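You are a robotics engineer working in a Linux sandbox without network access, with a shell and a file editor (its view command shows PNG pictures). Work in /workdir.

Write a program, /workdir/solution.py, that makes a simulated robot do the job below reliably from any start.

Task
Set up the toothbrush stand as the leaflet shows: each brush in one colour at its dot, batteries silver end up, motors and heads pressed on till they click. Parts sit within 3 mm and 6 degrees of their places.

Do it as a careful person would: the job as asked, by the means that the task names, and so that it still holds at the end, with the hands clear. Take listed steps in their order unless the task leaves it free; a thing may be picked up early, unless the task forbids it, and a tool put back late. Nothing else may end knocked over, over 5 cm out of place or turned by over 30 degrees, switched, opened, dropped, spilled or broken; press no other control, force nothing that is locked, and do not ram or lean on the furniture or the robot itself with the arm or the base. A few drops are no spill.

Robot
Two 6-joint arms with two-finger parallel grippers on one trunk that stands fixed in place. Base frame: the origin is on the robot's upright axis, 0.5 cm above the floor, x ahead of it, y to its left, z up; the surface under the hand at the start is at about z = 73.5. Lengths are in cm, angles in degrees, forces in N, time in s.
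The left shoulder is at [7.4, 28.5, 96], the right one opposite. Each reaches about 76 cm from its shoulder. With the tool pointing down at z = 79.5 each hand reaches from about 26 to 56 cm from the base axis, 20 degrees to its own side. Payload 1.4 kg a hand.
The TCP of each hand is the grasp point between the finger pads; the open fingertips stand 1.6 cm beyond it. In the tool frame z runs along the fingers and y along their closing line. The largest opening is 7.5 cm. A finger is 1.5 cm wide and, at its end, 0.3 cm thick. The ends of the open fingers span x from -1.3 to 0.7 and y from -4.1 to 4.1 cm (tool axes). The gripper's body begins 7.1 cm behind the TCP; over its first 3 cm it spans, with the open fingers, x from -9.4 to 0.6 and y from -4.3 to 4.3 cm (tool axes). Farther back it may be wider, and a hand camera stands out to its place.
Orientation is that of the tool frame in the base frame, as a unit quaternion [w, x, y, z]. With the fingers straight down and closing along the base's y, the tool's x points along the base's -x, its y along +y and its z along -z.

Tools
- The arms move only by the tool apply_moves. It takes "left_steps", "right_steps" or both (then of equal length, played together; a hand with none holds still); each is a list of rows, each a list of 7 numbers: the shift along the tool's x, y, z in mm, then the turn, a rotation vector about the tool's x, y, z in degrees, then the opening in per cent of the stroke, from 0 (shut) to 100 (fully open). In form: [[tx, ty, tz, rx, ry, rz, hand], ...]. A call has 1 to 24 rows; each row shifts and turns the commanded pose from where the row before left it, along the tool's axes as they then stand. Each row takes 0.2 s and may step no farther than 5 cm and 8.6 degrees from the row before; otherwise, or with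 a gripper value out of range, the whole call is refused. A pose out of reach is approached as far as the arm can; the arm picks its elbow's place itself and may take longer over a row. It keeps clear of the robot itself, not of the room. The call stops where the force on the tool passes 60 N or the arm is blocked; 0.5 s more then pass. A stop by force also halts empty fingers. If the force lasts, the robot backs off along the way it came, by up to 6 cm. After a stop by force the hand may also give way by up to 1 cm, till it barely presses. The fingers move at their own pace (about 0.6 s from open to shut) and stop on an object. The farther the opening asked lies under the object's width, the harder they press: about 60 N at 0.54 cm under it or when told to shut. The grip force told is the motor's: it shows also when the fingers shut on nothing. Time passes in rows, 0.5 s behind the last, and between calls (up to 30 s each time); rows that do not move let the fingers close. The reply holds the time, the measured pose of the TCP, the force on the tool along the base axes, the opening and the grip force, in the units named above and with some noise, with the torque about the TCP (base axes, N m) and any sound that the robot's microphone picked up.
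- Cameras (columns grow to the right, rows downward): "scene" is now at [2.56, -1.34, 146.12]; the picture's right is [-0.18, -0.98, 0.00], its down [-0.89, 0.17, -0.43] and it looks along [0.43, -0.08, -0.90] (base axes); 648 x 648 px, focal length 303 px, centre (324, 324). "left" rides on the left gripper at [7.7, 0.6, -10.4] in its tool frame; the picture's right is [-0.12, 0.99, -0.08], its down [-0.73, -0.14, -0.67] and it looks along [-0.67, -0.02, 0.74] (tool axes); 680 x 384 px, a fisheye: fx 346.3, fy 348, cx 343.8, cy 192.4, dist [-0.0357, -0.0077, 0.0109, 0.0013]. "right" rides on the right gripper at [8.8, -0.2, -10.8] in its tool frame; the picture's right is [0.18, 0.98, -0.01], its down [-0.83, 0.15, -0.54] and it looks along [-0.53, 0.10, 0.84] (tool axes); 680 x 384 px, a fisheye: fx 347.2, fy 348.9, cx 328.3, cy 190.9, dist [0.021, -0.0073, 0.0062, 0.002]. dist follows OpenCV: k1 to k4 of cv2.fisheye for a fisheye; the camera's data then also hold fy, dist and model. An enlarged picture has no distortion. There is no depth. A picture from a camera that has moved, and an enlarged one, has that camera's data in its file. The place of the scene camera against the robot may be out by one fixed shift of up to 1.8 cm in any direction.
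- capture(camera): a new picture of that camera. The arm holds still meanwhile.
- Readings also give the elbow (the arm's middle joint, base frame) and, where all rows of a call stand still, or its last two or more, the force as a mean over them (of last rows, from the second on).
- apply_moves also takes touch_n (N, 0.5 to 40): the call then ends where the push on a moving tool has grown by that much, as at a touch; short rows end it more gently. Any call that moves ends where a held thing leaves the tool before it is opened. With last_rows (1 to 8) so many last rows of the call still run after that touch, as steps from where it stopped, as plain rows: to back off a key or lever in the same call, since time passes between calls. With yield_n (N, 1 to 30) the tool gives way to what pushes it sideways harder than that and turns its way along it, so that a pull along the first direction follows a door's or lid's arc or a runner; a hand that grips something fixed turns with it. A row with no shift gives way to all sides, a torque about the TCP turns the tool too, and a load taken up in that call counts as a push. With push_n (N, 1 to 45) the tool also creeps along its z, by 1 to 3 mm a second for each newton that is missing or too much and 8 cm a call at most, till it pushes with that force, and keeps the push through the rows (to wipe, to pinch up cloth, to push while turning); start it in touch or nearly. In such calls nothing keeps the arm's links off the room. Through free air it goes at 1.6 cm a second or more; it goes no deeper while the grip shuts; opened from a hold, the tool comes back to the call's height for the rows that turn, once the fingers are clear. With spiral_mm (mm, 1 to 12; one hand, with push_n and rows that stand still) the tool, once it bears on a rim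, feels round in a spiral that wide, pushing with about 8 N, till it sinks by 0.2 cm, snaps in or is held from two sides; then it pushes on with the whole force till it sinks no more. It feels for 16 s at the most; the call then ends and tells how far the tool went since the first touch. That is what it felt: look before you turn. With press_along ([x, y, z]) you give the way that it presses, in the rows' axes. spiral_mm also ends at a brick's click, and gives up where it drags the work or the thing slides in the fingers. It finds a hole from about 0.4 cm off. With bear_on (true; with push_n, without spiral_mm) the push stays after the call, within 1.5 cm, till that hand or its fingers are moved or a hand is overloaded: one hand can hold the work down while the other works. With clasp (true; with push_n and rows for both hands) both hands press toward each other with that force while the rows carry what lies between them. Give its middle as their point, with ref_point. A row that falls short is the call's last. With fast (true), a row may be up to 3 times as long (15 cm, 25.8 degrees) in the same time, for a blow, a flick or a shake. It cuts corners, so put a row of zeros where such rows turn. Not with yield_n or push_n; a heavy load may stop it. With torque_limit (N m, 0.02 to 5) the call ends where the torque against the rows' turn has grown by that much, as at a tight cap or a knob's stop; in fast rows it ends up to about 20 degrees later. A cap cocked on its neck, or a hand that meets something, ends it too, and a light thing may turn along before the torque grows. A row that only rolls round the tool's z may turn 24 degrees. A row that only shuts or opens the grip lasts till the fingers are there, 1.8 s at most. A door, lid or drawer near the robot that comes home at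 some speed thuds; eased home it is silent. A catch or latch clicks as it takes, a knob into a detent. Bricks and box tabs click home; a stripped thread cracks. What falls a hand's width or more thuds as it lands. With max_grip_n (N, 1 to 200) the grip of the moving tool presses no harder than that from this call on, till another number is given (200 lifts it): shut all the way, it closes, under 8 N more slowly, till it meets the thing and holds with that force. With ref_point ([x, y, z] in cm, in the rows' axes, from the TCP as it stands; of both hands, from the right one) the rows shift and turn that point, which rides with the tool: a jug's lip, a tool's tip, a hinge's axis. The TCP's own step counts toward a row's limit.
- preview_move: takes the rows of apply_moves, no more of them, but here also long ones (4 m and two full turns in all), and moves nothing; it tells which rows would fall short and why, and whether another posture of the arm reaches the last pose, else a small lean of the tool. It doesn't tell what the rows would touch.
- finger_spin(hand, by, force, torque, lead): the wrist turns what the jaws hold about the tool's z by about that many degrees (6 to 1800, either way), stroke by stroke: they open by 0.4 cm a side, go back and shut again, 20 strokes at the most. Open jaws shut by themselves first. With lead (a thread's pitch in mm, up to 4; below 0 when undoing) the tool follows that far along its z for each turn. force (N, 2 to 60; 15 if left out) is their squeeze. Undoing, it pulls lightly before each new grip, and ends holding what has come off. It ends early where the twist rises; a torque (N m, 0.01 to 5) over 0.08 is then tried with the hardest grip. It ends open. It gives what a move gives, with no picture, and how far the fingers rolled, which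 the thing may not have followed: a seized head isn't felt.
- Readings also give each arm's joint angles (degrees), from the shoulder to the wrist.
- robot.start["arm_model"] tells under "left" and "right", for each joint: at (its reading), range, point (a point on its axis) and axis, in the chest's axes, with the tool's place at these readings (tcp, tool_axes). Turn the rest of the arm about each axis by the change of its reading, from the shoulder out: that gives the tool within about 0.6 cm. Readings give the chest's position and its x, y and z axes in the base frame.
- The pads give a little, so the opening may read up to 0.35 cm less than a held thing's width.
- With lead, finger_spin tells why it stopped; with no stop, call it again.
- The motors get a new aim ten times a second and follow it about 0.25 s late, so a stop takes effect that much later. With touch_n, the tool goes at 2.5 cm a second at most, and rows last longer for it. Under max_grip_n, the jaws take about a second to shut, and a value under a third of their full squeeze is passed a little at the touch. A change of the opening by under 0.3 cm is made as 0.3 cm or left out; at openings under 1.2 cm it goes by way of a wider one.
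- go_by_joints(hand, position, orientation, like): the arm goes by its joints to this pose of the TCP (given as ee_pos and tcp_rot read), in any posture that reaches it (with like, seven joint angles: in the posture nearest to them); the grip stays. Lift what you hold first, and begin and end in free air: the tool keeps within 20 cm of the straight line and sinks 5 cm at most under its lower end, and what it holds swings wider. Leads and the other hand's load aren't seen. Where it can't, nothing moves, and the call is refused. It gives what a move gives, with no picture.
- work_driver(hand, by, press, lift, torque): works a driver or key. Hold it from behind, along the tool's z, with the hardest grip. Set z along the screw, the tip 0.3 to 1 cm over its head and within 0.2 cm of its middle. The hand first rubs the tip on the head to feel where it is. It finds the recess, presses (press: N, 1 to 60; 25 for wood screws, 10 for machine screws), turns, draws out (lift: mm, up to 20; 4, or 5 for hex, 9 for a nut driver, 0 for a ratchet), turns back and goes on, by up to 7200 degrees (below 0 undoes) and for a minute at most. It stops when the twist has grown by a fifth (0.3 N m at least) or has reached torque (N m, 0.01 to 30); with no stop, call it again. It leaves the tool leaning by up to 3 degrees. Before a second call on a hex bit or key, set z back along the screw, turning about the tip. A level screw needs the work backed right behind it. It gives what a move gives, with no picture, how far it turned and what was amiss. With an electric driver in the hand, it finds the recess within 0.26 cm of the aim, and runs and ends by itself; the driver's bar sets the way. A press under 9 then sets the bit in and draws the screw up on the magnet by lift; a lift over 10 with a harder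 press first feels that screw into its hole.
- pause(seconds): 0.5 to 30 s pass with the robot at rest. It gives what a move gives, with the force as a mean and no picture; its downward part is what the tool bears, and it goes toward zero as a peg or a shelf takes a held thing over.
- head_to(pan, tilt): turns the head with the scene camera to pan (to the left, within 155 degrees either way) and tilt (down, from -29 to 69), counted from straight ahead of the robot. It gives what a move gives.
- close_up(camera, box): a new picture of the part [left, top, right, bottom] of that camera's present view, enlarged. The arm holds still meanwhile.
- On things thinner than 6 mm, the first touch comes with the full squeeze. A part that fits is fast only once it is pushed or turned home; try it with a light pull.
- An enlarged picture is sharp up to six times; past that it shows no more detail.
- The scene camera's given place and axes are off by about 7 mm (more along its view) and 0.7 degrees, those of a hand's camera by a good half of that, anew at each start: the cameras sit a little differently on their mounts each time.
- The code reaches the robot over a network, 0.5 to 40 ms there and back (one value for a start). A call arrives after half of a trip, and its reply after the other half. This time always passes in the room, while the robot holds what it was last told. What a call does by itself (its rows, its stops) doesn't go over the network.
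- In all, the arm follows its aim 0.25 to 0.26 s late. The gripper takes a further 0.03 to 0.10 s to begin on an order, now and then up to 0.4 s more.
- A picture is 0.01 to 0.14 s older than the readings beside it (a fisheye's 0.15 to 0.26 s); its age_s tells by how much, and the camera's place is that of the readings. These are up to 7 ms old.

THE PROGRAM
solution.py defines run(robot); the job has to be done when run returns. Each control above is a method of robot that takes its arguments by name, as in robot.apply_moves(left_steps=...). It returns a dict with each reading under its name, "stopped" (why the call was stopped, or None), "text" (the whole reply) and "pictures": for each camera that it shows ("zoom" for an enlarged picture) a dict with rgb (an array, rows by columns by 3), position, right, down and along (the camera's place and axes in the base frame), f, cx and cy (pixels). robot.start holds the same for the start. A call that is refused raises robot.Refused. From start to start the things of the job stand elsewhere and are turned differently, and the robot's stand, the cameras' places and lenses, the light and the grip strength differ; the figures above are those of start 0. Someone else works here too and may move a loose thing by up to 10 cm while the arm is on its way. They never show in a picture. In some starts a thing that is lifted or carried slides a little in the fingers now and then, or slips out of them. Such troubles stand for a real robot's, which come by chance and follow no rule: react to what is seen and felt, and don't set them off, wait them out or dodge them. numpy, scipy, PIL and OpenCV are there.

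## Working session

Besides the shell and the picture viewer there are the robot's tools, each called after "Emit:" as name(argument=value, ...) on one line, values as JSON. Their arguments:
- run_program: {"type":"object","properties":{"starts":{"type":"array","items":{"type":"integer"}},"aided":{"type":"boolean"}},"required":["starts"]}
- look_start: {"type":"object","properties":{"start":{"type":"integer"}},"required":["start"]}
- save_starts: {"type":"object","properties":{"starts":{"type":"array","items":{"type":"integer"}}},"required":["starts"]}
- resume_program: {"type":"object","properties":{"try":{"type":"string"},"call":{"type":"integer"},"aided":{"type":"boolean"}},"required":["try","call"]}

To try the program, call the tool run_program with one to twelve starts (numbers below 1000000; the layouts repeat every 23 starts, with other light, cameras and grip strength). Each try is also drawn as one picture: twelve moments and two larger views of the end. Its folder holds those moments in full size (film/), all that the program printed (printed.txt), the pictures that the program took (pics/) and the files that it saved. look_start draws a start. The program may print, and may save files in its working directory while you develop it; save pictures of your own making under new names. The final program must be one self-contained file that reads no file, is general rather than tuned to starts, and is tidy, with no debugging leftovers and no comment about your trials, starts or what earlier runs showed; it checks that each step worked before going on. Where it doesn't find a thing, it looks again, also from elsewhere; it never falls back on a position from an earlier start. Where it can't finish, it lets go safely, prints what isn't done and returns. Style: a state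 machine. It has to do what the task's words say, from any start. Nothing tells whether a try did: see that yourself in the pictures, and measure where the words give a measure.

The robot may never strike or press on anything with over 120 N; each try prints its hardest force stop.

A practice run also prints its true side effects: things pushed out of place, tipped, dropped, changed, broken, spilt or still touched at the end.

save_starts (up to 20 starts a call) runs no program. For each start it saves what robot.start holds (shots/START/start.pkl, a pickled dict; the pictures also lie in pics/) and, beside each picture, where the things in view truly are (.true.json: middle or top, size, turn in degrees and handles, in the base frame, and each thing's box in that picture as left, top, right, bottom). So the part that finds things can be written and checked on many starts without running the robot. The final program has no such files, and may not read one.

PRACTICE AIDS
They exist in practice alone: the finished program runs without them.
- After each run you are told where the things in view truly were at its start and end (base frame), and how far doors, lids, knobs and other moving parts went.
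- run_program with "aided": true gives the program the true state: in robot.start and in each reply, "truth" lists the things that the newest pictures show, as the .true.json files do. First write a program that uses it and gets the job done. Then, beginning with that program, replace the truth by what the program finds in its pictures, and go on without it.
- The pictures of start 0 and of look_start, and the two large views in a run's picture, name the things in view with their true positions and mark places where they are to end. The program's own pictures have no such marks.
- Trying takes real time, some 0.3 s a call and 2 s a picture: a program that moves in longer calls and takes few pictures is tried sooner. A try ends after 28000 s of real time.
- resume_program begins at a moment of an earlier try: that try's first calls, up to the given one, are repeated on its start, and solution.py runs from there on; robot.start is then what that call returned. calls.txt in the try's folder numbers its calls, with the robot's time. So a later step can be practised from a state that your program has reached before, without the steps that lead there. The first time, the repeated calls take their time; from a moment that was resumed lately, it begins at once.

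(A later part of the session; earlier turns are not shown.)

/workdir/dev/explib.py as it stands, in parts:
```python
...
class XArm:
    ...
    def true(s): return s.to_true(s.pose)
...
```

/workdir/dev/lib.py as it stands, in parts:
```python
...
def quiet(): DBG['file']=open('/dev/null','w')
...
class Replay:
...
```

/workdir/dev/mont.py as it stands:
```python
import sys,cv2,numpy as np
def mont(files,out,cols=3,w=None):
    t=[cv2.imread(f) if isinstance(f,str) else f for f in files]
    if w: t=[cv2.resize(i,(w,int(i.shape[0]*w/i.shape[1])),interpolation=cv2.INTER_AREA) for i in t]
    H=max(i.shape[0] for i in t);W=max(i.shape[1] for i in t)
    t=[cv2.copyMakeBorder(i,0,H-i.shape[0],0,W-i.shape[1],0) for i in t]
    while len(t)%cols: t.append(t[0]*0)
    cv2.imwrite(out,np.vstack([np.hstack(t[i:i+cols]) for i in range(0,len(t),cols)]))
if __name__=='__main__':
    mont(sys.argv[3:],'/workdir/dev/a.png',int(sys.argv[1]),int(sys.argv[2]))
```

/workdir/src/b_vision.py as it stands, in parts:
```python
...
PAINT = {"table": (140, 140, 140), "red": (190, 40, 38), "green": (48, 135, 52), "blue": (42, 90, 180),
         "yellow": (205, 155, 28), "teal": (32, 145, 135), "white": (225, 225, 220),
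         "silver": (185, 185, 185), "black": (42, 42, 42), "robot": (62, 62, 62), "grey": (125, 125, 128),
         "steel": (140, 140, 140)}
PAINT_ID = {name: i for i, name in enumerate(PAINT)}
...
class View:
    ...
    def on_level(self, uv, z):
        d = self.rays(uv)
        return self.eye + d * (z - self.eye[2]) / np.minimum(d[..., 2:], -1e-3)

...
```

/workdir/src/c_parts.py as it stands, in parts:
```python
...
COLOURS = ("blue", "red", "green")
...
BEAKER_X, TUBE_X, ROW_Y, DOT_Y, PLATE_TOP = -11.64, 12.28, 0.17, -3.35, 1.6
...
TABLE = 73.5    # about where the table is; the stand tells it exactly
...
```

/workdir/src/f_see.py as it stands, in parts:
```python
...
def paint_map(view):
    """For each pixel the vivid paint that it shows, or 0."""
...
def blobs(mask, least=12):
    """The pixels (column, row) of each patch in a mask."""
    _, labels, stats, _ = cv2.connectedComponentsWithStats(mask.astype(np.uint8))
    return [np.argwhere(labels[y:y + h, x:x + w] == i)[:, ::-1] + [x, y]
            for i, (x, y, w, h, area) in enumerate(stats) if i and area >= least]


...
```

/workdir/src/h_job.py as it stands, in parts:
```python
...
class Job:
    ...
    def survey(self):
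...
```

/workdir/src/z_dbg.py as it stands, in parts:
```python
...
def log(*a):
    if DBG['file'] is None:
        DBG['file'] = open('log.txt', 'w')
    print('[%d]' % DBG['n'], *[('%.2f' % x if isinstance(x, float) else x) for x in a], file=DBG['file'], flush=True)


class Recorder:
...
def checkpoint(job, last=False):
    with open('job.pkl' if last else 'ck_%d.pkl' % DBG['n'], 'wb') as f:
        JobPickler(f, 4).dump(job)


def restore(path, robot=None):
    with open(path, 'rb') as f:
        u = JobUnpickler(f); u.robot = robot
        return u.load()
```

Emit:
run_program(starts=[0,1,2,3,4,5,7,8,10,11,12,13], aided=true)

```text
start 0: the program ran to its end; ended at 126 s after 64 calls; force stops 0; side effects: none; picture: runs/011_start0/film.png
truly, at the start (base frame, cm): toothbrush stand middle [34.9, -6.0, 75.6], turned -118.0 degrees; blue brush handle middle [47.5, 28.9, 77.1], turned 120.0 degrees; battery middle [38.3, -50.2, 76.0], turned -131.0 degrees; red brush handle middle [42.7, -8.7, 77.1], turned 112.0 degrees; battery middle [18.4, -17.0, 76.0], turned 155.0 degrees; green brush handle middle [52.9, 5.7, 77.1], turned -2.0 degrees; battery middle [47.4, -22.7, 76.0], turned 65.0 degrees; yellow rinsing beaker middle [22.0, -39.4, 77.8], turned -69.0 degrees; teal toothpaste tube middle [43.9, -16.6, 79.3], turned 63.0 degrees; blue brush motor middle [38.6, 14.8, 74.9], turned -135.0 degrees; blue brush head middle [46.2, -37.3, 77.5], turned -124.0 degrees; red brush motor middle [49.2, 15.0, 74.9], turned 119.0 degrees; red brush head middle [44.5, -41.7, 77.5], turned -100.0 degrees; green brush motor middle [54.8, 34.0, 74.9], turned -144.0 degrees; green brush head middle [40.9, -43.4, 77.5], turned -117.0 degrees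; spares holder middle [42.3, -39.0, 74.6], turned -120.0 degrees
truly, at the end (base frame, cm): toothbrush stand middle [34.9, -6.0, 75.6], turned -118.0 degrees; blue brush handle middle [47.5, 28.9, 77.1], turned 120.0 degrees; battery middle [38.3, -50.2, 76.0], turned -131.0 degrees; red brush handle middle [42.7, -8.7, 77.1], turned 112.0 degrees; battery middle [18.4, -17.0, 76.0], turned 155.0 degrees; green brush handle middle [52.9, 5.7, 77.1], turned -2.0 degrees; battery middle [47.4, -22.7, 76.0], turned 65.0 degrees; yellow rinsing beaker middle [22.0, -39.4, 77.8], turned -69.0 degrees; teal toothpaste tube middle [43.9, -16.6, 79.3], turned 63.0 degrees; blue brush motor middle [38.6, 14.8, 74.9], turned -135.0 degrees; blue brush head middle [46.2, -37.3, 77.5], turned -124.0 degrees; red brush motor middle [49.2, 15.0, 74.9], turned 119.0 degrees; red brush head middle [44.5, -41.7, 77.5], turned -100.0 degrees; green brush motor middle [54.8, 34.0, 74.9], turned -144.0 degrees; green brush head middle [40.9, -43.4, 77.5], turned -117.0 degrees; spares holder middle [42.3, -39.0, 74.6], turned -120.0 degrees

start 1: the program crashed; ended at 61 s after 35 calls; force stops 0; side effects: none; picture: runs/011_start1/film.png
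truly, at the start (base frame, cm): toothbrush stand middle [46.9, 2.2, 76.5], turned -73.0 degrees; blue brush handle middle [38.0, -11.6, 77.9], turned 42.0 degrees; battery middle [32.4, -11.7, 76.9], turned 61.0 degrees; red brush handle middle [25.8, 7.7, 77.9], turned -110.0 degrees; battery middle [54.0, 12.6, 76.9], turned -155.0 degrees; green brush handle middle [69.1, 28.3, 77.9], turned 141.0 degrees; battery middle [55.2, 3.3, 76.9], turned -37.0 degrees; yellow rinsing beaker middle [39.2, -35.6, 78.6], turned 124.0 degrees; teal toothpaste tube middle [65.1, -31.7, 80.0], turned 167.0 degrees; blue brush motor middle [47.7, 24.0, 75.8], turned 129.0 degrees; blue brush head middle [53.6, -16.9, 78.3], turned -59.0 degrees; red brush motor middle [38.1, 27.8, 75.8], turned 83.0 degrees; red brush head middle [56.3, -22.9, 78.3], turned -81.0 degrees; green brush motor middle [43.2, 34.4, 75.8], turned 44.0 degrees; green brush head middle [57.7, -18.1, 78.3], turned -85.0 degrees; spares holder middle [54.0, -20.5, 75.5], turned -74.0 degrees
truly, at the end (base frame, cm): toothbrush stand middle [46.9, 2.2, 76.5], turned -73.0 degrees; blue brush handle middle [38.0, -11.6, 77.9], turned 42.0 degrees; battery middle [32.4, -11.7, 76.9], turned 61.0 degrees; red brush handle middle [25.8, 7.7, 77.9], turned -110.0 degrees; battery middle [54.0, 12.6, 76.9], turned -155.0 degrees; green brush handle middle [69.1, 28.3, 77.9], turned 141.0 degrees; battery middle [55.2, 3.3, 76.9], turned -37.0 degrees; yellow rinsing beaker middle [39.2, -35.6, 78.6], turned 124.0 degrees; teal toothpaste tube middle [65.1, -31.7, 80.0], turned 167.0 degrees; blue brush motor middle [47.7, 24.0, 75.8], turned 129.0 degrees; blue brush head middle [53.6, -16.9, 78.3],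 turned -59.0 degrees; red brush motor middle [38.1, 27.8, 75.8], turned 83.0 degrees; red brush head middle [56.3, -22.9, 78.3], turned -81.0 degrees; green brush motor middle [43.2, 34.4, 75.8], turned 44.0 degrees; green brush head middle [57.7, -18.1, 78.3], turned -85.0 degrees; spares holder middle [54.0, -20.5, 75.5], turned -74.0 degrees
Traceback (most recent call last):
  File "solution.py", line 1367, in run
    job.survey()
    ~~~~~~~~~~^^
  File "solution.py", line 1317, in survey
    self.stand = min(stands, key=lambda s: sum(norm(s.pose - t.pose) + 20 * abs(s.scale - t.scale) for t in stands))
                 ~~~^^^^^^^^^^^^^^^^^^^^^^^^^^^^^^^^^^^^^^^^^^^^^^^^^^^^^^^^^^^^^^^^^^^^^^^^^^^^^^^^^^^^^^^^^^^^^^^^
ValueError: min() iterable argument is empty

start 2: the program ran to its end; ended at 121 s after 63 calls; force stops 0; side effects: none; picture: runs/011_start2/film.png
truly, at the start (base frame, cm): toothbrush stand middle [38.7, 4.9, 75.1], turned 108.0 degrees; blue brush handle middle [37.9, 32.6, 76.5], turned -8.0 degrees; battery middle [59.7, -2.1, 75.5], turned 151.0 degrees; red brush handle middle [29.8, 33.3, 76.5], turned 78.0 degrees; battery middle [55.2, -0.6, 75.5], turned -161.0 degrees; green brush handle middle [56.2, 17.0, 76.5], turned -124.0 degrees; battery middle [65.6, -38.4, 75.5], turned 23.0 degrees; yellow rinsing beaker middle [68.3, -27.3, 77.2], turned 132.0 degrees; teal toothpaste tube middle [32.3, -36.1, 78.6], turned -167.0 degrees; blue brush motor middle [51.9, 37.7, 74.3], turned 97.0 degrees; blue brush head middle [53.3, -30.3, 76.9], turned -54.0 degrees; red brush motor middle [47.1, 24.4, 74.3], turned -3.0 degrees; red brush head middle [52.4, -33.2, 76.9], turned -83.0 degrees; green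 brush motor middle [43.9, 34.6, 74.3], turned 85.0 degrees; green brush head middle [52.8, -26.3, 76.9], turned -98.0 degrees; spares holder middle [51.8, -29.9, 74.1], turned -83.0 degrees
truly, at the end (base frame, cm): toothbrush stand middle [38.7, 4.9, 75.1], turned 108.0 degrees; blue brush handle middle [37.9, 32.6, 76.5], turned -8.0 degrees; battery middle [59.7, -2.1, 75.5], turned 151.0 degrees; red brush handle middle [29.8, 33.3, 76.5], turned 78.0 degrees; battery middle [55.2, -0.6, 75.5], turned -161.0 degrees; green brush handle middle [56.2, 17.0, 76.5], turned -124.0 degrees; battery middle [65.6, -38.4, 75.5], turned 23.0 degrees; yellow rinsing beaker middle [68.3, -27.3, 77.2], turned 132.0 degrees; teal toothpaste tube middle [32.3, -36.1, 78.6], turned -167.0 degrees; blue brush motor middle [51.9, 37.7, 74.3], turned 97.0 degrees; blue brush head middle [53.3, -30.3, 76.9], turned -54.0 degrees; red brush motor middle [47.1, 24.4, 74.3], turned -3.0 degrees; red brush head middle [52.4, -33.2, 76.9], turned -83.0 degrees; green brush motor middle [43.9, 34.6, 74.3], turned 85.0 degrees; green brush head middle [52.8, -26.3, 76.9], turned -98.0 degrees; spares holder middle [51.8, -29.9, 74.1], turned -83.0 degrees

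start 3: the program crashed; ended at 62 s after 35 calls; force stops 0; side effects: none; picture: runs/011_start3/film.png
truly, at the start (base frame, cm): toothbrush stand middle [43.1, 7.9, 76.3], turned 98.0 degrees; blue brush handle middle [62.2, 18.9, 77.7], turned -138.0 degrees; battery middle [51.3, -18.3, 76.7], turned 121.0 degrees; red brush handle middle [46.6, -23.4, 77.7], turned -33.0 degrees; battery middle [68.5, 13.5, 76.7], turned 155.0 degrees; green brush handle middle [48.3, 55.0, 77.7], turned -25.0 degrees; battery middle [52.3, -21.6, 76.7], turned 125.0 degrees; yellow rinsing beaker middle [57.7, 5.6, 78.4], turned 37.0 degrees; teal toothpaste tube middle [41.1, 35.8, 79.9], turned -140.0 degrees; blue brush motor middle [57.2, 23.8, 75.5], turned 92.0 degrees; blue brush head middle [66.6, -16.3, 78.1], turned -49.0 degrees; red brush motor middle [53.0, 40.8, 75.5], turned 47.0 degrees; red brush head middle [62.4, -6.8, 78.1], turned -87.0 degrees; green brush motor middle [47.4, 49.3, 75.5], turned -2.0 degrees; green brush head middle [65.7, -11.3, 78.1], turned -73.0 degrees
truly, at the end (base frame, cm): toothbrush stand middle [43.1, 7.9, 76.3], turned 98.0 degrees; blue brush handle middle [62.2, 18.9, 77.7], turned -138.0 degrees; battery middle [51.3, -18.3, 76.7], turned 121.0 degrees; red brush handle middle [46.6, -23.4, 77.7], turned -33.0 degrees; battery middle [68.5, 13.5, 76.7], turned 155.0 degrees; green brush handle middle [48.3, 55.0, 77.7], turned -25.0 degrees; battery middle [52.3, -21.6, 76.7], turned 125.0 degrees; yellow rinsing beaker middle [57.7, 5.6, 78.4], turned 37.0 degrees; teal toothpaste tube middle [41.1, 35.8, 79.9], turned -140.0 degrees; blue brush motor middle [57.2, 23.8, 75.5], turned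 92.0 degrees; blue brush head middle [66.6, -16.3, 78.1], turned -49.0 degrees; red brush motor middle [53.0, 40.8, 75.5], turned 47.0 degrees; red brush head middle [62.4, -6.8, 78.1], turned -87.0 degrees; green brush motor middle [47.4, 49.3, 75.5], turned -2.0 degrees; green brush head middle [65.7, -11.3, 78.1], turned -73.0 degrees
truly, parts that move: bathroom door lever turns from 0 (shut) to 40 (open) degrees: -0 at the start, -0 to -0 on the way, -0 at the end
Traceback (most recent call last):
  File "solution.py", line 1367, in run
    job.survey()
    ~~~~~~~~~~^^
  File "solution.py", line 1317, in survey
    self.stand = min(stands, key=lambda s: sum(norm(s.pose - t.pose) + 20 * abs(s.scale - t.scale) for t in stands))
                 ~~~^^^^^^^^^^^^^^^^^^^^^^^^^^^^^^^^^^^^^^^^^^^^^^^^^^^^^^^^^^^^^^^^^^^^^^^^^^^^^^^^^^^^^^^^^^^^^^^^
ValueError: min() iterable argument is empty

start 4: the program ran to its end; ended at 122 s after 62 calls; force stops 0; side effects: none; picture: runs/011_start4/film.png
truly, at the start (base frame, cm): toothbrush stand middle [31.2, 13.1, 75.0], turned -99.0 degrees; blue brush handle middle [20.5, 41.9, 76.4], turned 134.0 degrees; battery middle [46.4, -5.6, 75.4], turned -179.0 degrees; red brush handle middle [42.2, 38.4, 76.4], turned -39.0 degrees; battery middle [51.9, -2.9, 75.4], turned 155.0 degrees; green brush handle middle [18.9, 35.8, 76.4], turned 157.0 degrees; battery middle [56.2, -13.3, 75.4], turned -108.0 degrees; yellow rinsing beaker middle [34.8, -9.0, 77.1], turned -114.0 degrees; teal toothpaste tube middle [31.7, -29.9, 78.5], turned -8.0 degrees; blue brush motor middle [52.0, 47.9, 74.3], turned 29.0 degrees; blue brush head middle [46.8, -10.0, 76.8], turned -52.0 degrees; red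 brush motor middle [38.4, 52.7, 74.3], turned 156.0 degrees; red brush head middle [49.9, -13.7, 76.8], turned -81.0 degrees; green brush motor middle [38.6, 32.1, 74.3], turned 13.0 degrees; green brush head middle [51.5, -17.9, 76.8], turned -44.0 degrees; spares holder middle [46.1, -16.4, 74.1], turned -71.0 degrees
truly, at the end (base frame, cm): toothbrush stand middle [31.2, 13.1, 75.0], turned -99.0 degrees; blue brush handle middle [20.5, 41.9, 76.4], turned 134.0 degrees; battery middle [46.4, -5.6, 75.4], turned -179.0 degrees; red brush handle middle [42.2, 38.4, 76.4], turned -39.0 degrees; battery middle [51.9, -2.9, 75.4], turned 155.0 degrees; green brush handle middle [18.9, 35.8, 76.4], turned 157.0 degrees; battery middle [56.2, -13.3, 75.4], turned -108.0 degrees; yellow rinsing beaker middle [34.8, -9.0, 77.1], turned -114.0 degrees; teal toothpaste tube middle [31.7, -29.9, 78.5], turned -8.0 degrees; blue brush motor middle [52.0, 47.9, 74.3], turned 29.0 degrees; blue brush head middle [46.8, -10.0, 76.8], turned -52.0 degrees; red brush motor middle [38.4, 52.7, 74.3], turned 156.0 degrees; red brush head middle [49.9, -13.7, 76.8], turned -81.0 degrees; green brush motor middle [38.6, 32.1, 74.3], turned 13.0 degrees; green brush head middle [51.5, -17.9, 76.8], turned -44.0 degrees; spares holder middle [46.1, -16.4, 74.1], turned -71.0 degrees

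start 5: the program ran to its end; ended at 125 s after 62 calls; force stops 0; side effects: none; picture: runs/011_start5/film.png
truly, at the start (base frame, cm): toothbrush stand middle [37.4, 15.4, 76.7], turned -79.0 degrees; blue brush handle middle [45.6, 31.4, 78.1], turned 75.0 degrees; battery middle [62.9, 4.5, 77.0], turned 29.0 degrees; red brush handle middle [42.8, 46.2, 78.1], turned 12.0 degrees; battery middle [55.0, -1.2, 77.0], turned -133.0 degrees; green brush handle middle [28.1, 43.5, 78.1], turned 129.0 degrees; battery middle [43.4, -5.6, 77.0], turned -119.0 degrees; yellow rinsing beaker middle [53.2, 11.5, 78.7], turned -47.0 degrees; teal toothpaste tube middle [76.7, -14.9, 80.1], turned -72.0 degrees; blue brush motor middle [39.5, 39.3, 76.0], turned -21.0 degrees; blue brush head middle [66.4, -11.1, 78.4], turned -61.0 degrees; red brush motor middle [58.9, 34.1, 76.0], turned 104.0 degrees; red brush head middle [62.0, -10.7, 78.4], turned -50.0 degrees; green brush motor middle [33.9, 50.4, 76.0], turned -36.0 degrees; green brush head middle [60.7, -3.8, 78.4], turned -63.0 degrees
truly, at the end (base frame, cm): toothbrush stand middle [37.4, 15.4, 76.7], turned -79.0 degrees; blue brush handle middle [45.6, 31.4, 78.1], turned 75.0 degrees; battery middle [62.9, 4.5, 77.0], turned 29.0 degrees; red brush handle middle [42.8, 46.2, 78.1], turned 12.0 degrees; battery middle [55.0, -1.2, 77.0], turned -133.0 degrees; green brush handle middle [28.1, 43.5, 78.1], turned 129.0 degrees; battery middle [43.4, -5.6, 77.0], turned -119.0 degrees; yellow rinsing beaker middle [53.2, 11.5, 78.7], turned -47.0 degrees; teal toothpaste tube middle [76.7, -14.9, 80.1], turned -72.0 degrees; blue brush motor middle [39.5, 39.3, 76.0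], turned -21.0 degrees; blue brush head middle [66.4, -11.1, 78.4], turned -61.0 degrees; red brush motor middle [58.9, 34.1, 76.0], turned 104.0 degrees; red brush head middle [62.0, -10.7, 78.4], turned -50.0 degrees; green brush motor middle [33.9, 50.4, 76.0], turned -36.0 degrees; green brush head middle [60.7, -3.8, 78.4], turned -63.0 degrees
truly, parts that move: bathroom door lever turns from 0 (shut) to 40 (open) degrees: -0 at the start, -0 to -0 on the way, -0 at the end

start 7: the program ran to its end; ended at 125 s after 63 calls; force stops 0; side effects: none; picture: runs/011_start7/film.png
truly, at the start (base frame, cm): toothbrush stand middle [30.5, 5.4, 76.6], turned -85.0 degrees; blue brush handle middle [48.3, 40.5, 78.0], turned -43.0 degrees; battery middle [50.0, -9.4, 77.0], turned -9.0 degrees; red brush handle middle [40.9, 49.6, 78.0], turned 33.0 degrees; battery middle [32.7, -17.1, 77.0], turned 163.0 degrees; green brush handle middle [44.1, 7.4, 78.0], turned -143.0 degrees; battery middle [38.3, -23.1, 77.0], turned 172.0 degrees; yellow rinsing beaker middle [33.2, -26.2, 78.7], turned -136.0 degrees; teal toothpaste tube middle [42.9, 2.4, 80.1], turned 154.0 degrees; blue brush motor middle [33.4, 47.3, 75.9], turned 115.0 degrees; blue brush head middle [50.5, -19.0, 78.4], turned -70.0 degrees; red brush motor middle [19.6, 32.4, 75.9], turned -145.0 degrees; red brush head middle [50.4, -22.9, 78.4], turned -101.0 degrees; green brush motor middle [37.8, 28.4, 75.9], turned -128.0 degrees; green brush head middle [48.4, -16.9, 78.4], turned -75.0 degrees; toothbrush leaflet middle [61.3, 16.0, 88.3], turned -84.0 degrees
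truly, at the end (base frame, cm): toothbrush stand middle [30.5, 5.4, 76.6], turned -85.0 degrees; blue brush handle middle [48.3, 40.5, 78.0], turned -43.0 degrees; battery middle [50.0, -9.4, 77.0], turned -9.0 degrees; red brush handle middle [40.9, 49.6, 78.0], turned 33.0 degrees; battery middle [32.7, -17.1, 77.0], turned 163.0 degrees; green brush handle middle [44.1, 7.4, 78.0], turned -143.0 degrees; battery middle [38.3, -23.1, 77.0], turned 172.0 degrees; yellow rinsing beaker middle [33.2, -26.2, 78.7], turned -136.0 degrees; teal toothpaste tube middle [42.9, 2.4, 80.1], turned 154.0 degrees; blue brush motor middle [33.4, 47.3, 75.9], turned 115.0 degrees; blue brush head middle [50.5, -19.0, 78.4], turned -70.0 degrees; red brush motor middle [19.6, 32.4, 75.9], turned -145.0 degrees; red brush head middle [50.4, -22.9, 78.4], turned -101.0 degrees; green brush motor middle [37.8, 28.4, 75.9], turned -128.0 degrees; green brush head middle [48.4, -16.9, 78.4], turned -75.0 degrees; spares holder middle [48.8, -20.9, 75.6], turned -75.0 degrees

start 8: the program ran to its end; ended at 122 s after 63 calls; force stops 0; side effects: none; picture: runs/011_start8/film.png
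truly, at the start (base frame, cm): toothbrush stand middle [38.4, -2.0, 76.1], turned -90.0 degrees; blue brush handle middle [54.8, 11.2, 77.5], turned 77.0 degrees; battery middle [62.9, -10.0, 76.5], turned -19.0 degrees; red brush handle middle [40.0, 35.6, 77.5], turned 34.0 degrees; battery middle [50.3, -6.7, 76.5], turned 165.0 degrees; green brush handle middle [34.1, 24.8, 77.5], turned -114.0 degrees; battery middle [35.5, -22.6, 76.5], turned -86.0 degrees; yellow rinsing beaker middle [73.6, -31.6, 78.1], turned -157.0 degrees; teal toothpaste tube middle [57.4, -2.2, 79.6], turned 80.0 degrees; blue brush motor middle [50.0, 42.1, 75.3], turned -128.0 degrees; blue brush head middle [57.1, -26.7, 77.8], turned -98.0 degrees; red brush motor middle [47.8, 29.9, 75.3], turned 143.0 degrees; red brush head middle [60.1, -32.2, 77.8], turned -71.0 degrees; green brush motor middle [45.5, 18.2, 75.3], turned -119.0 degrees; green brush head middle [57.8, -23.7, 77.8], turned -95.0 degrees; bathroom door lever middle [27.8, -81.0, 102.1], turned to -0.0 degrees (shut 0.0, open 40.0)
truly, at the end (base frame, cm): toothbrush stand middle [38.4, -2.0, 76.1], turned -90.0 degrees; blue brush handle middle [54.8, 11.2, 77.5], turned 77.0 degrees; battery middle [62.9, -10.0, 76.5], turned -19.0 degrees; red brush handle middle [40.0, 35.6, 77.5], turned 34.0 degrees; battery middle [50.3, -6.7, 76.5], turned 165.0 degrees; green brush handle middle [34.1, 24.8, 77.5], turned -114.0 degrees; battery middle [35.5, -22.6, 76.5], turned -86.0 degrees; yellow rinsing beaker middle [73.6, -31.6, 78.1], turned -157.0 degrees; teal toothpaste tube middle [57.4, -2.2, 79.6], turned 80.0 degrees; blue brush motor middle [50.0, 42.1, 75.3], turned -128.0 degrees; blue brush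 head middle [57.1, -26.7, 77.8], turned -98.0 degrees; red brush motor middle [47.8, 29.9, 75.3], turned 143.0 degrees; red brush head middle [60.1, -32.2, 77.8], turned -71.0 degrees; green brush motor middle [45.5, 18.2, 75.3], turned -119.0 degrees; green brush head middle [57.8, -23.7, 77.8], turned -95.0 degrees; spares holder middle [56.1, -27.3, 75.1], turned -86.0 degrees
truly, parts that move: bathroom door lever turns from 0 (shut) to 40 (open) degrees: -0 at the start, -0 to -0 on the way, -0 at the end

start 10: the program ran to its end; ended at 124 s after 63 calls; force stops 0; side effects: none; picture: runs/011_start10/film.png
truly, at the start (base frame, cm): toothbrush stand middle [39.2, 10.1, 75.1], turned -85.0 degrees; blue brush handle middle [26.8, 37.9, 76.5], turned 23.0 degrees; battery middle [45.5, -30.7, 75.5], turned 51.0 degrees; red brush handle middle [54.4, 42.9, 76.5], turned -155.0 degrees; battery middle [42.9, -35.4, 75.5], turned 43.0 degrees; green brush handle middle [52.3, 3.8, 76.5], turned -76.0 degrees; battery middle [62.8, -25.2, 75.5], turned -41.0 degrees; yellow rinsing beaker middle [25.4, -3.3, 77.2], turned 4.0 degrees; teal toothpaste tube middle [33.9, -18.7, 78.6], turned -173.0 degrees; blue brush motor middle [37.5, 30.5, 74.4], turned -88.0 degrees; blue brush head middle [53.3, -16.3, 76.9], turned -109.0 degrees; red brush motor middle [51.3, 14.8, 74.4], turned 73.0 degrees; red brush head middle [51.9, -20.3, 76.9], turned -109.0 degrees; green brush motor middle [45.8, 44.2, 76.5], turned -102.0 degrees; green brush head middle [54.7, -12.2, 76.9], turned -109.0 degrees; toothbrush leaflet middle [71.0, 10.1, 87.5], turned -88.0 degrees
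truly, at the end (base frame, cm): toothbrush stand middle [39.2, 10.1, 75.1], turned -85.0 degrees; blue brush handle middle [26.8, 37.9, 76.5], turned 23.0 degrees; battery middle [45.5, -30.7, 75.5], turned 51.0 degrees; red brush handle middle [54.4, 42.9, 76.5], turned -155.0 degrees; battery middle [42.9, -35.4, 75.5], turned 43.0 degrees; green brush handle middle [52.3, 3.8, 76.5], turned -76.0 degrees; battery middle [62.8, -25.2, 75.5], turned -41.0 degrees; yellow rinsing beaker middle [25.4, -3.3, 77.2], turned 4.0 degrees; teal toothpaste tube middle [33.9, -18.7, 78.6], turned -173.0 degrees; blue brush motor middle [37.5, 30.5, 74.4], turned -88.0 degrees; blue brush head middle [53.3, -16.3, 76.9], turned -109.0 degrees; red brush motor middle [51.3, 14.8, 74.4], turned 73.0 degrees; red brush head middle [51.9, -20.3, 76.9], turned -109.0 degrees; green brush motor middle [45.8, 44.2, 76.5], turned -102.0 degrees; green brush head middle [54.7, -12.2, 76.9], turned -109.0 degrees; spares holder middle [50.8, -15.4, 74.2], turned -109.0 degrees

start 11: the program ran to its end; ended at 131 s after 63 calls; force stops 0; side effects: none; picture: runs/011_start11/film.png
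truly, at the start (base frame, cm): toothbrush stand middle [41.1, -8.2, 76.7], turned -20.0 degrees; blue brush handle middle [54.6, 25.6, 78.1], turned 24.0 degrees; battery middle [35.4, -36.0, 77.1], turned 90.0 degrees; red brush handle middle [41.0, 23.4, 78.1], turned 21.0 degrees; battery middle [31.5, -52.8, 77.1], turned 115.0 degrees; green brush handle middle [48.1, 14.6, 78.1], turned 60.0 degrees; battery middle [26.0, -60.7, 77.1], turned 21.0 degrees; yellow rinsing beaker middle [30.9, -39.6, 78.8], turned -105.0 degrees; teal toothpaste tube middle [41.8, -29.3, 80.2], turned -10.0 degrees; blue brush motor middle [65.8, 5.2, 76.0], turned -55.0 degrees; blue brush head middle [41.8, -53.6, 78.5], turned -109.0 degrees; red brush motor middle [66.2, 12.5, 76.0], turned -47.0 degrees; red brush head middle [47.4, -51.5, 78.5], turned -104.0 degrees; green brush motor middle [46.1, 8.9, 76.0], turned 117.0 degrees; green brush head middle [45.3, -46.4, 78.5], turned -130.0 degrees; spares holder middle [43.6, -49.8, 75.8], turned -117.0 degrees
truly, at the end (base frame, cm): toothbrush stand middle [41.1, -8.2, 76.7], turned -20.0 degrees; blue brush handle middle [54.6, 25.6, 78.1], turned 24.0 degrees; battery middle [35.4, -36.0, 77.1], turned 90.0 degrees; red brush handle middle [41.0, 23.4, 78.1], turned 21.0 degrees; battery middle [31.5, -52.8, 77.1], turned 115.0 degrees; green brush handle middle [48.1, 14.6, 78.1], turned 60.0 degrees; battery middle [26.0, -60.7, 77.1], turned 21.0 degrees; yellow rinsing beaker middle [30.9, -39.6, 78.8], turned -105.0 degrees; teal toothpaste tube middle [41.8, -29.3, 80.2], turned -10.0 degrees; blue brush motor middle [65.8, 5.2, 76.0], turned -55.0 degrees; blue brush head middle [41.8, -53.6, 78.5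], turned -109.0 degrees; red brush motor middle [66.2, 12.5, 76.0], turned -47.0 degrees; red brush head middle [47.4, -51.5, 78.5], turned -104.0 degrees; green brush motor middle [46.1, 8.9, 76.0], turned 117.0 degrees; green brush head middle [45.3, -46.4, 78.5], turned -130.0 degrees; spares holder middle [43.6, -49.8, 75.8], turned -117.0 degrees

start 12: the program ran to its end; ended at 121 s after 62 calls; force stops 0; side effects: none; picture: runs/011_start12/film.png
truly, at the start (base frame, cm): toothbrush stand middle [35.5, 21.0, 75.1], turned -67.0 degrees; blue brush handle middle [68.9, 45.2, 76.6], turned 147.0 degrees; battery middle [37.6, -11.0, 75.5], turned -124.0 degrees; red brush handle middle [23.0, 40.4, 76.6], turned 55.0 degrees; battery middle [51.1, 23.6, 75.5], turned -15.0 degrees; green brush handle middle [32.8, -25.6, 76.6], turned -138.0 degrees; battery middle [51.9, 4.7, 75.5], turned 112.0 degrees; yellow rinsing beaker middle [30.4, 48.5, 77.3], turned -9.0 degrees; teal toothpaste tube middle [56.1, 43.5, 78.7], turned 2.0 degrees; blue brush motor middle [53.6, 10.9, 76.6], turned -47.0 degrees; blue brush head middle [55.1, -2.8, 77.0], turned -79.0 degrees; red brush motor middle [22.6, 53.5, 74.4], turned -125.0 degrees; red brush head middle [58.1, -11.1, 77.0], turned -49.0 degrees; green brush motor middle [43.0, 44.9, 74.4], turned -30.0 degrees; green brush head middle [55.3, -6.2, 77.0], turned -72.0 degrees; spares holder middle [54.8, -9.2, 74.1], turned -68.0 degrees
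truly, at the end (base frame, cm): toothbrush stand middle [35.5, 21.0, 75.1], turned -67.0 degrees; blue brush handle middle [68.9, 45.2, 76.6], turned 147.0 degrees; battery middle [37.6, -11.0, 75.5], turned -124.0 degrees; red brush handle middle [23.0, 40.4, 76.6], turned 55.0 degrees; battery middle [51.1, 23.6, 75.5], turned -15.0 degrees; green brush handle middle [32.8, -25.6, 76.6], turned -138.0 degrees; battery middle [51.9, 4.7, 75.5], turned 112.0 degrees; yellow rinsing beaker middle [30.4, 48.5, 77.3], turned -9.0 degrees; teal toothpaste tube middle [56.1, 43.5, 78.7], turned 2.0 degrees; blue brush motor middle [53.6, 10.9, 76.6], turned -47.0 degrees; blue brush head middle [55.1, -2.8, 77.0], turned -79.0 degrees; red brush motor middle [22.6, 53.5, 74.4], turned -125.0 degrees; red brush head middle [58.1, -11.1, 77.0], turned -49.0 degrees; green brush motor middle [43.0, 44.9, 74.4], turned -30.0 degrees; green brush head middle [55.3, -6.2, 77.0], turned -72.0 degrees; spares holder middle [54.8, -9.2, 74.1], turned -68.0 degrees
truly, parts that move: bathroom door lever turns from 0 (shut) to 40 (open) degrees: -0 at the start, -0 to -0 on the way, -0 at the end

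start 13: the program ran to its end; ended at 121 s after 63 calls; force stops 0; side effects: none; picture: runs/011_start13/film.png
truly, at the start (base frame, cm): toothbrush stand middle [45.5, 4.6, 75.2], turned -80.0 degrees; blue brush handle middle [46.5, -20.7, 76.6], turned -162.0 degrees; battery middle [40.1, -14.1, 75.6], turned -99.0 degrees; red brush handle middle [31.5, -4.4, 76.6], turned 42.0 degrees; battery middle [39.6, -26.2, 75.6], turned 175.0 degrees; green brush handle middle [46.9, 46.4, 76.6], turned 112.0 degrees; battery middle [49.2, -37.2, 75.6], turned 32.0 degrees; yellow rinsing beaker middle [34.0, 38.9, 77.3], turned -95.0 degrees; teal toothpaste tube middle [69.4, 35.3, 78.8], turned -68.0 degrees; blue brush motor middle [57.1, 18.7, 74.4], turned 82.0 degrees; blue brush head middle [63.1, -20.6, 77.0], turned -91.0 degrees; red brush motor middle [53.7, 31.1, 74.4], turned -12.0 degrees; red brush head middle [61.4, -29.6, 77.0], turned -81.0 degrees; green brush motor middle [60.8, 42.5, 74.4], turned -109.0 degrees; green brush head middle [60.3, -22.2, 77.0], turned -83.0 degrees; spares holder middle [58.9, -23.1, 74.2], turned -101.0 degrees
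truly, at the end (base frame, cm): toothbrush stand middle [45.5, 4.6, 75.2], turned -80.0 degrees; blue brush handle middle [46.5, -20.7, 76.6], turned -162.0 degrees; battery middle [40.1, -14.1, 75.6], turned -99.0 degrees; red brush handle middle [31.5, -4.4, 76.6], turned 42.0 degrees; battery middle [39.6, -26.2, 75.6], turned 175.0 degrees; green brush handle middle [46.9, 46.4, 76.6], turned 112.0 degrees; battery middle [49.2, -37.2, 75.6], turned 32.0 degrees; yellow rinsing beaker middle [34.0, 38.9, 77.3], turned -95.0 degrees; teal toothpaste tube middle [69.4, 35.3, 78.8], turned -68.0 degrees; blue brush motor middle [57.1, 18.7, 74.4], turned 82.0 degrees; blue brush head middle [63.1, -20.6, 77.0], turned -91.0 degrees; red brush motor middle [53.7, 31.1, 74.4], turned -12.0 degrees; red brush head middle [61.4, -29.6, 77.0], turned -81.0 degrees; green brush motor middle [60.8, 42.5, 74.4], turned -109.0 degrees; green brush head middle [60.3, -22.2, 77.0], turned -83.0 degrees; spares holder middle [58.9, -23.1, 74.2], turned -101.0 degrees
```

```bash
cd /workdir && for s in 0 2 4 5 7 8 10 11 12 13; do python3 - <<E
import json
t=[t for c in ('scene','left','right') for t in json.load(open('shots/$s/pics/000_%s.true.json'%c))['things'] if t['name']=='toothbrush stand'][0]
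L=open('runs/011_start$s/log.txt').read().split('\n')
print($s,t['centre'][:2],t['foot_top_z'][0],t['yaw'],round(t['size'][0]/30,3),'|',[l for l in L if 'calibration' in l][-1].split('sd')[0][5:], len([l for l in L if 'stands' in l][0].split('array'))-1)
E
done; python3 dev/mont.py 2 680 $(ls runs/011_start1/pics/*_left.png | sed -n '2p') $(ls runs/011_start1/pics/*_right.png | sed -n '2p') $(ls runs/011_start3/pics/*_left.png | sed -n '2p') $(ls runs/011_start3/pics/*_right.png | sed -n '2p')
```

```text
0 [34.9, -6.0] 73.5 -118.0 0.993 | calibration 19 [34.55 -5.85 73.58] -117.53 0.979  2
2 [38.7, 4.9] 73.1 108.0 0.953 | calibration 19 [37.67  5.69 72.48] 109.56 0.939  2
4 [31.2, 13.1] 73.0 -99.0 0.943 | calibration 18 [31.22 13.41 72.94] -97.53 0.934  1
5 [37.4, 15.4] 74.7 -79.0 0.93 | calibration 18 [36.57 16.38 74.68] -77.88 0.917  2
7 [30.5, 5.4] 74.6 -85.0 0.95 | calibration 18 [30.42  5.09 74.41] -85.52 0.936  3
8 [38.4, -2.0] 74.1 -90.0 0.947 | calibration 19 [37.15 -1.33 74.47] -88.82 0.931  1
10 [39.2, 10.1] 73.1 -85.0 0.943 | calibration 19 [38.76 10.03 73.1 ] -84.72 0.932  2
11 [41.1, -8.2] 74.8 -20.0 0.933 | calibration 20 [41.1  -7.57 74.84] -18.68 0.924  2
12 [35.5, 21.0] 73.1 -67.0 0.977 | calibration 18 [35.05 21.39 73.55] -66.04 0.960  2
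13 [45.5, 4.6] 73.1 -80.0 0.983 | calibration 20 [44.58  4.71 73.52] -79.92 0.968  4
```

View /workdir/dev/a.png

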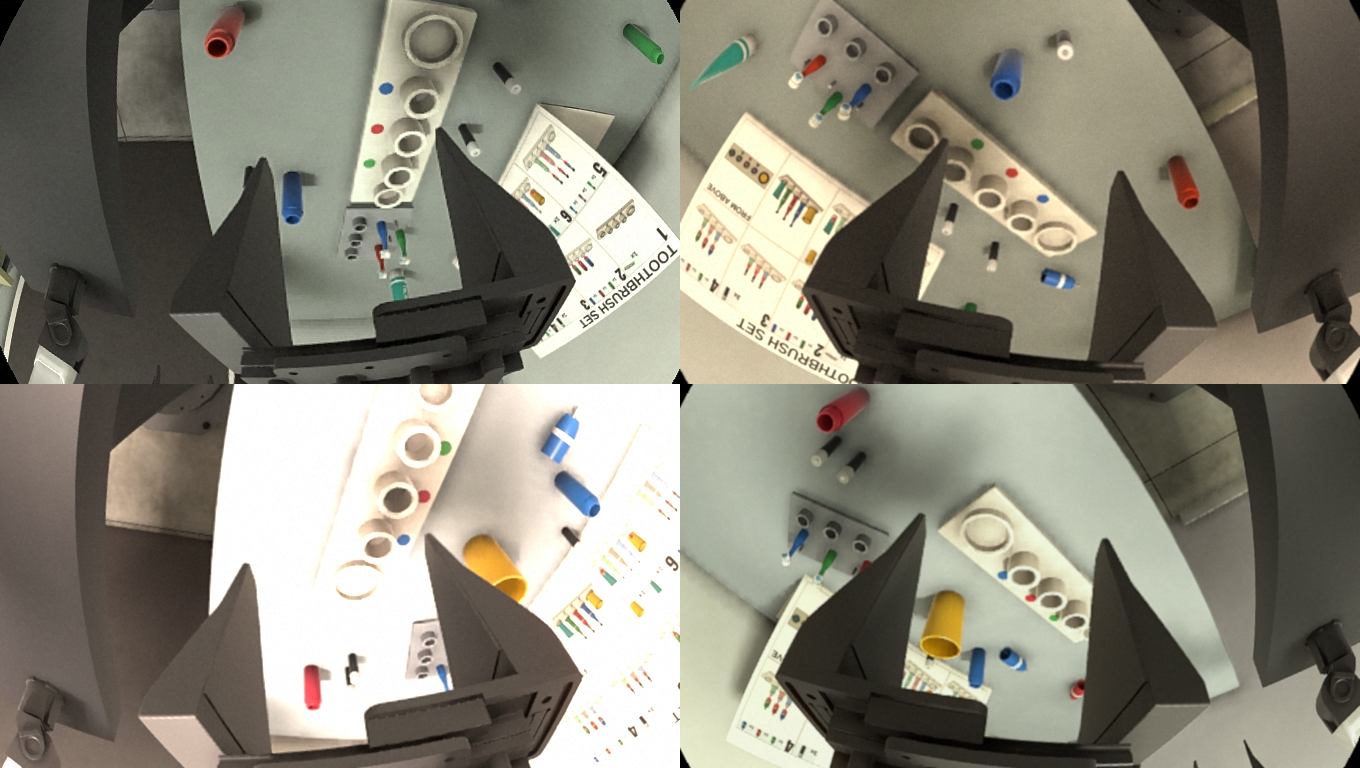

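```bash
cd /workdir
cat > dev/t14.py <<'E'
exec(open('/workdir/dev/lib.py').read())
quiet()
ims=[]
for s in (1,3):
    job=Job(Recorder(Replay('/workdir/runs/011_start%d'%s)))
    try: job.survey()
    except (End,ValueError) as e: pass
    os.chdir('/workdir/runs/011_start%d'%s); checkpoint(job,True)
    for i in (0,7):
        view=job.views[i]
        for colour in COLOURS:
            for pixels in blobs(paint_map(view) == PAINT_ID[colour],30):
                flat = view.on_level(pixels, TABLE + PLATE_TOP)
                sl=2 * np.sqrt(np.abs(np.linalg.eigvalsh(np.cov(flat[:, :2].T))))
                if sl[1]<1.3 and flat.mean(0)[0]<52: print(s,i,colour,pixels.mean(0),len(pixels),flat.mean(0),sl)
        pal=np.array(list(PAINT.values()),np.uint8)[:,::-1]
        ims.append(np.where(paint_map(view)[...,None]>0,pal[paint_map(view)],view.rgb[:,:,1:2]//2+100).astype(np.uint8))
mont(ims,'/workdir/dev/a.png',2)
E
python3 dev/t14.py
```

```text
1 0 blue [385.71  88.31] 94 [39.54  7.89 75.1 ] [0.56 0.61]
1 0 red [377.  128.5] 78 [41.01  3.2  75.1 ] [0.55 0.64]
1 0 green [369. 163.] 37 [42.41 -1.43 75.1 ] [0.39 0.52]
1 7 blue [362.36 198.44] 45 [41.59  6.32 75.1 ] [0.55 0.58]
1 7 red [331.25 172.47] 76 [43.3   1.05 75.1 ] [0.65 0.69]
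1 7 green [296.7  143.59] 44 [44.99 -4.2  75.1 ] [0.44 0.51]
3 0 blue [403.23 155.61] 62 [45.03  7.05 75.1 ] [0.5  0.54]
3 0 red [423.62 112.02] 125 [44.18 12.26 75.1 ] [0.61 0.76]
3 0 green [445.28  63.67] 60 [43.3  17.53 75.1 ] [0.37 0.56]
3 7 blue [322.41 190.88] 41 [45.3  5.3 75.1] [0.51 0.63]
3 7 red [350.44 213.42] 55 [43.87 10.78 75.1 ] [0.69 0.76]
```

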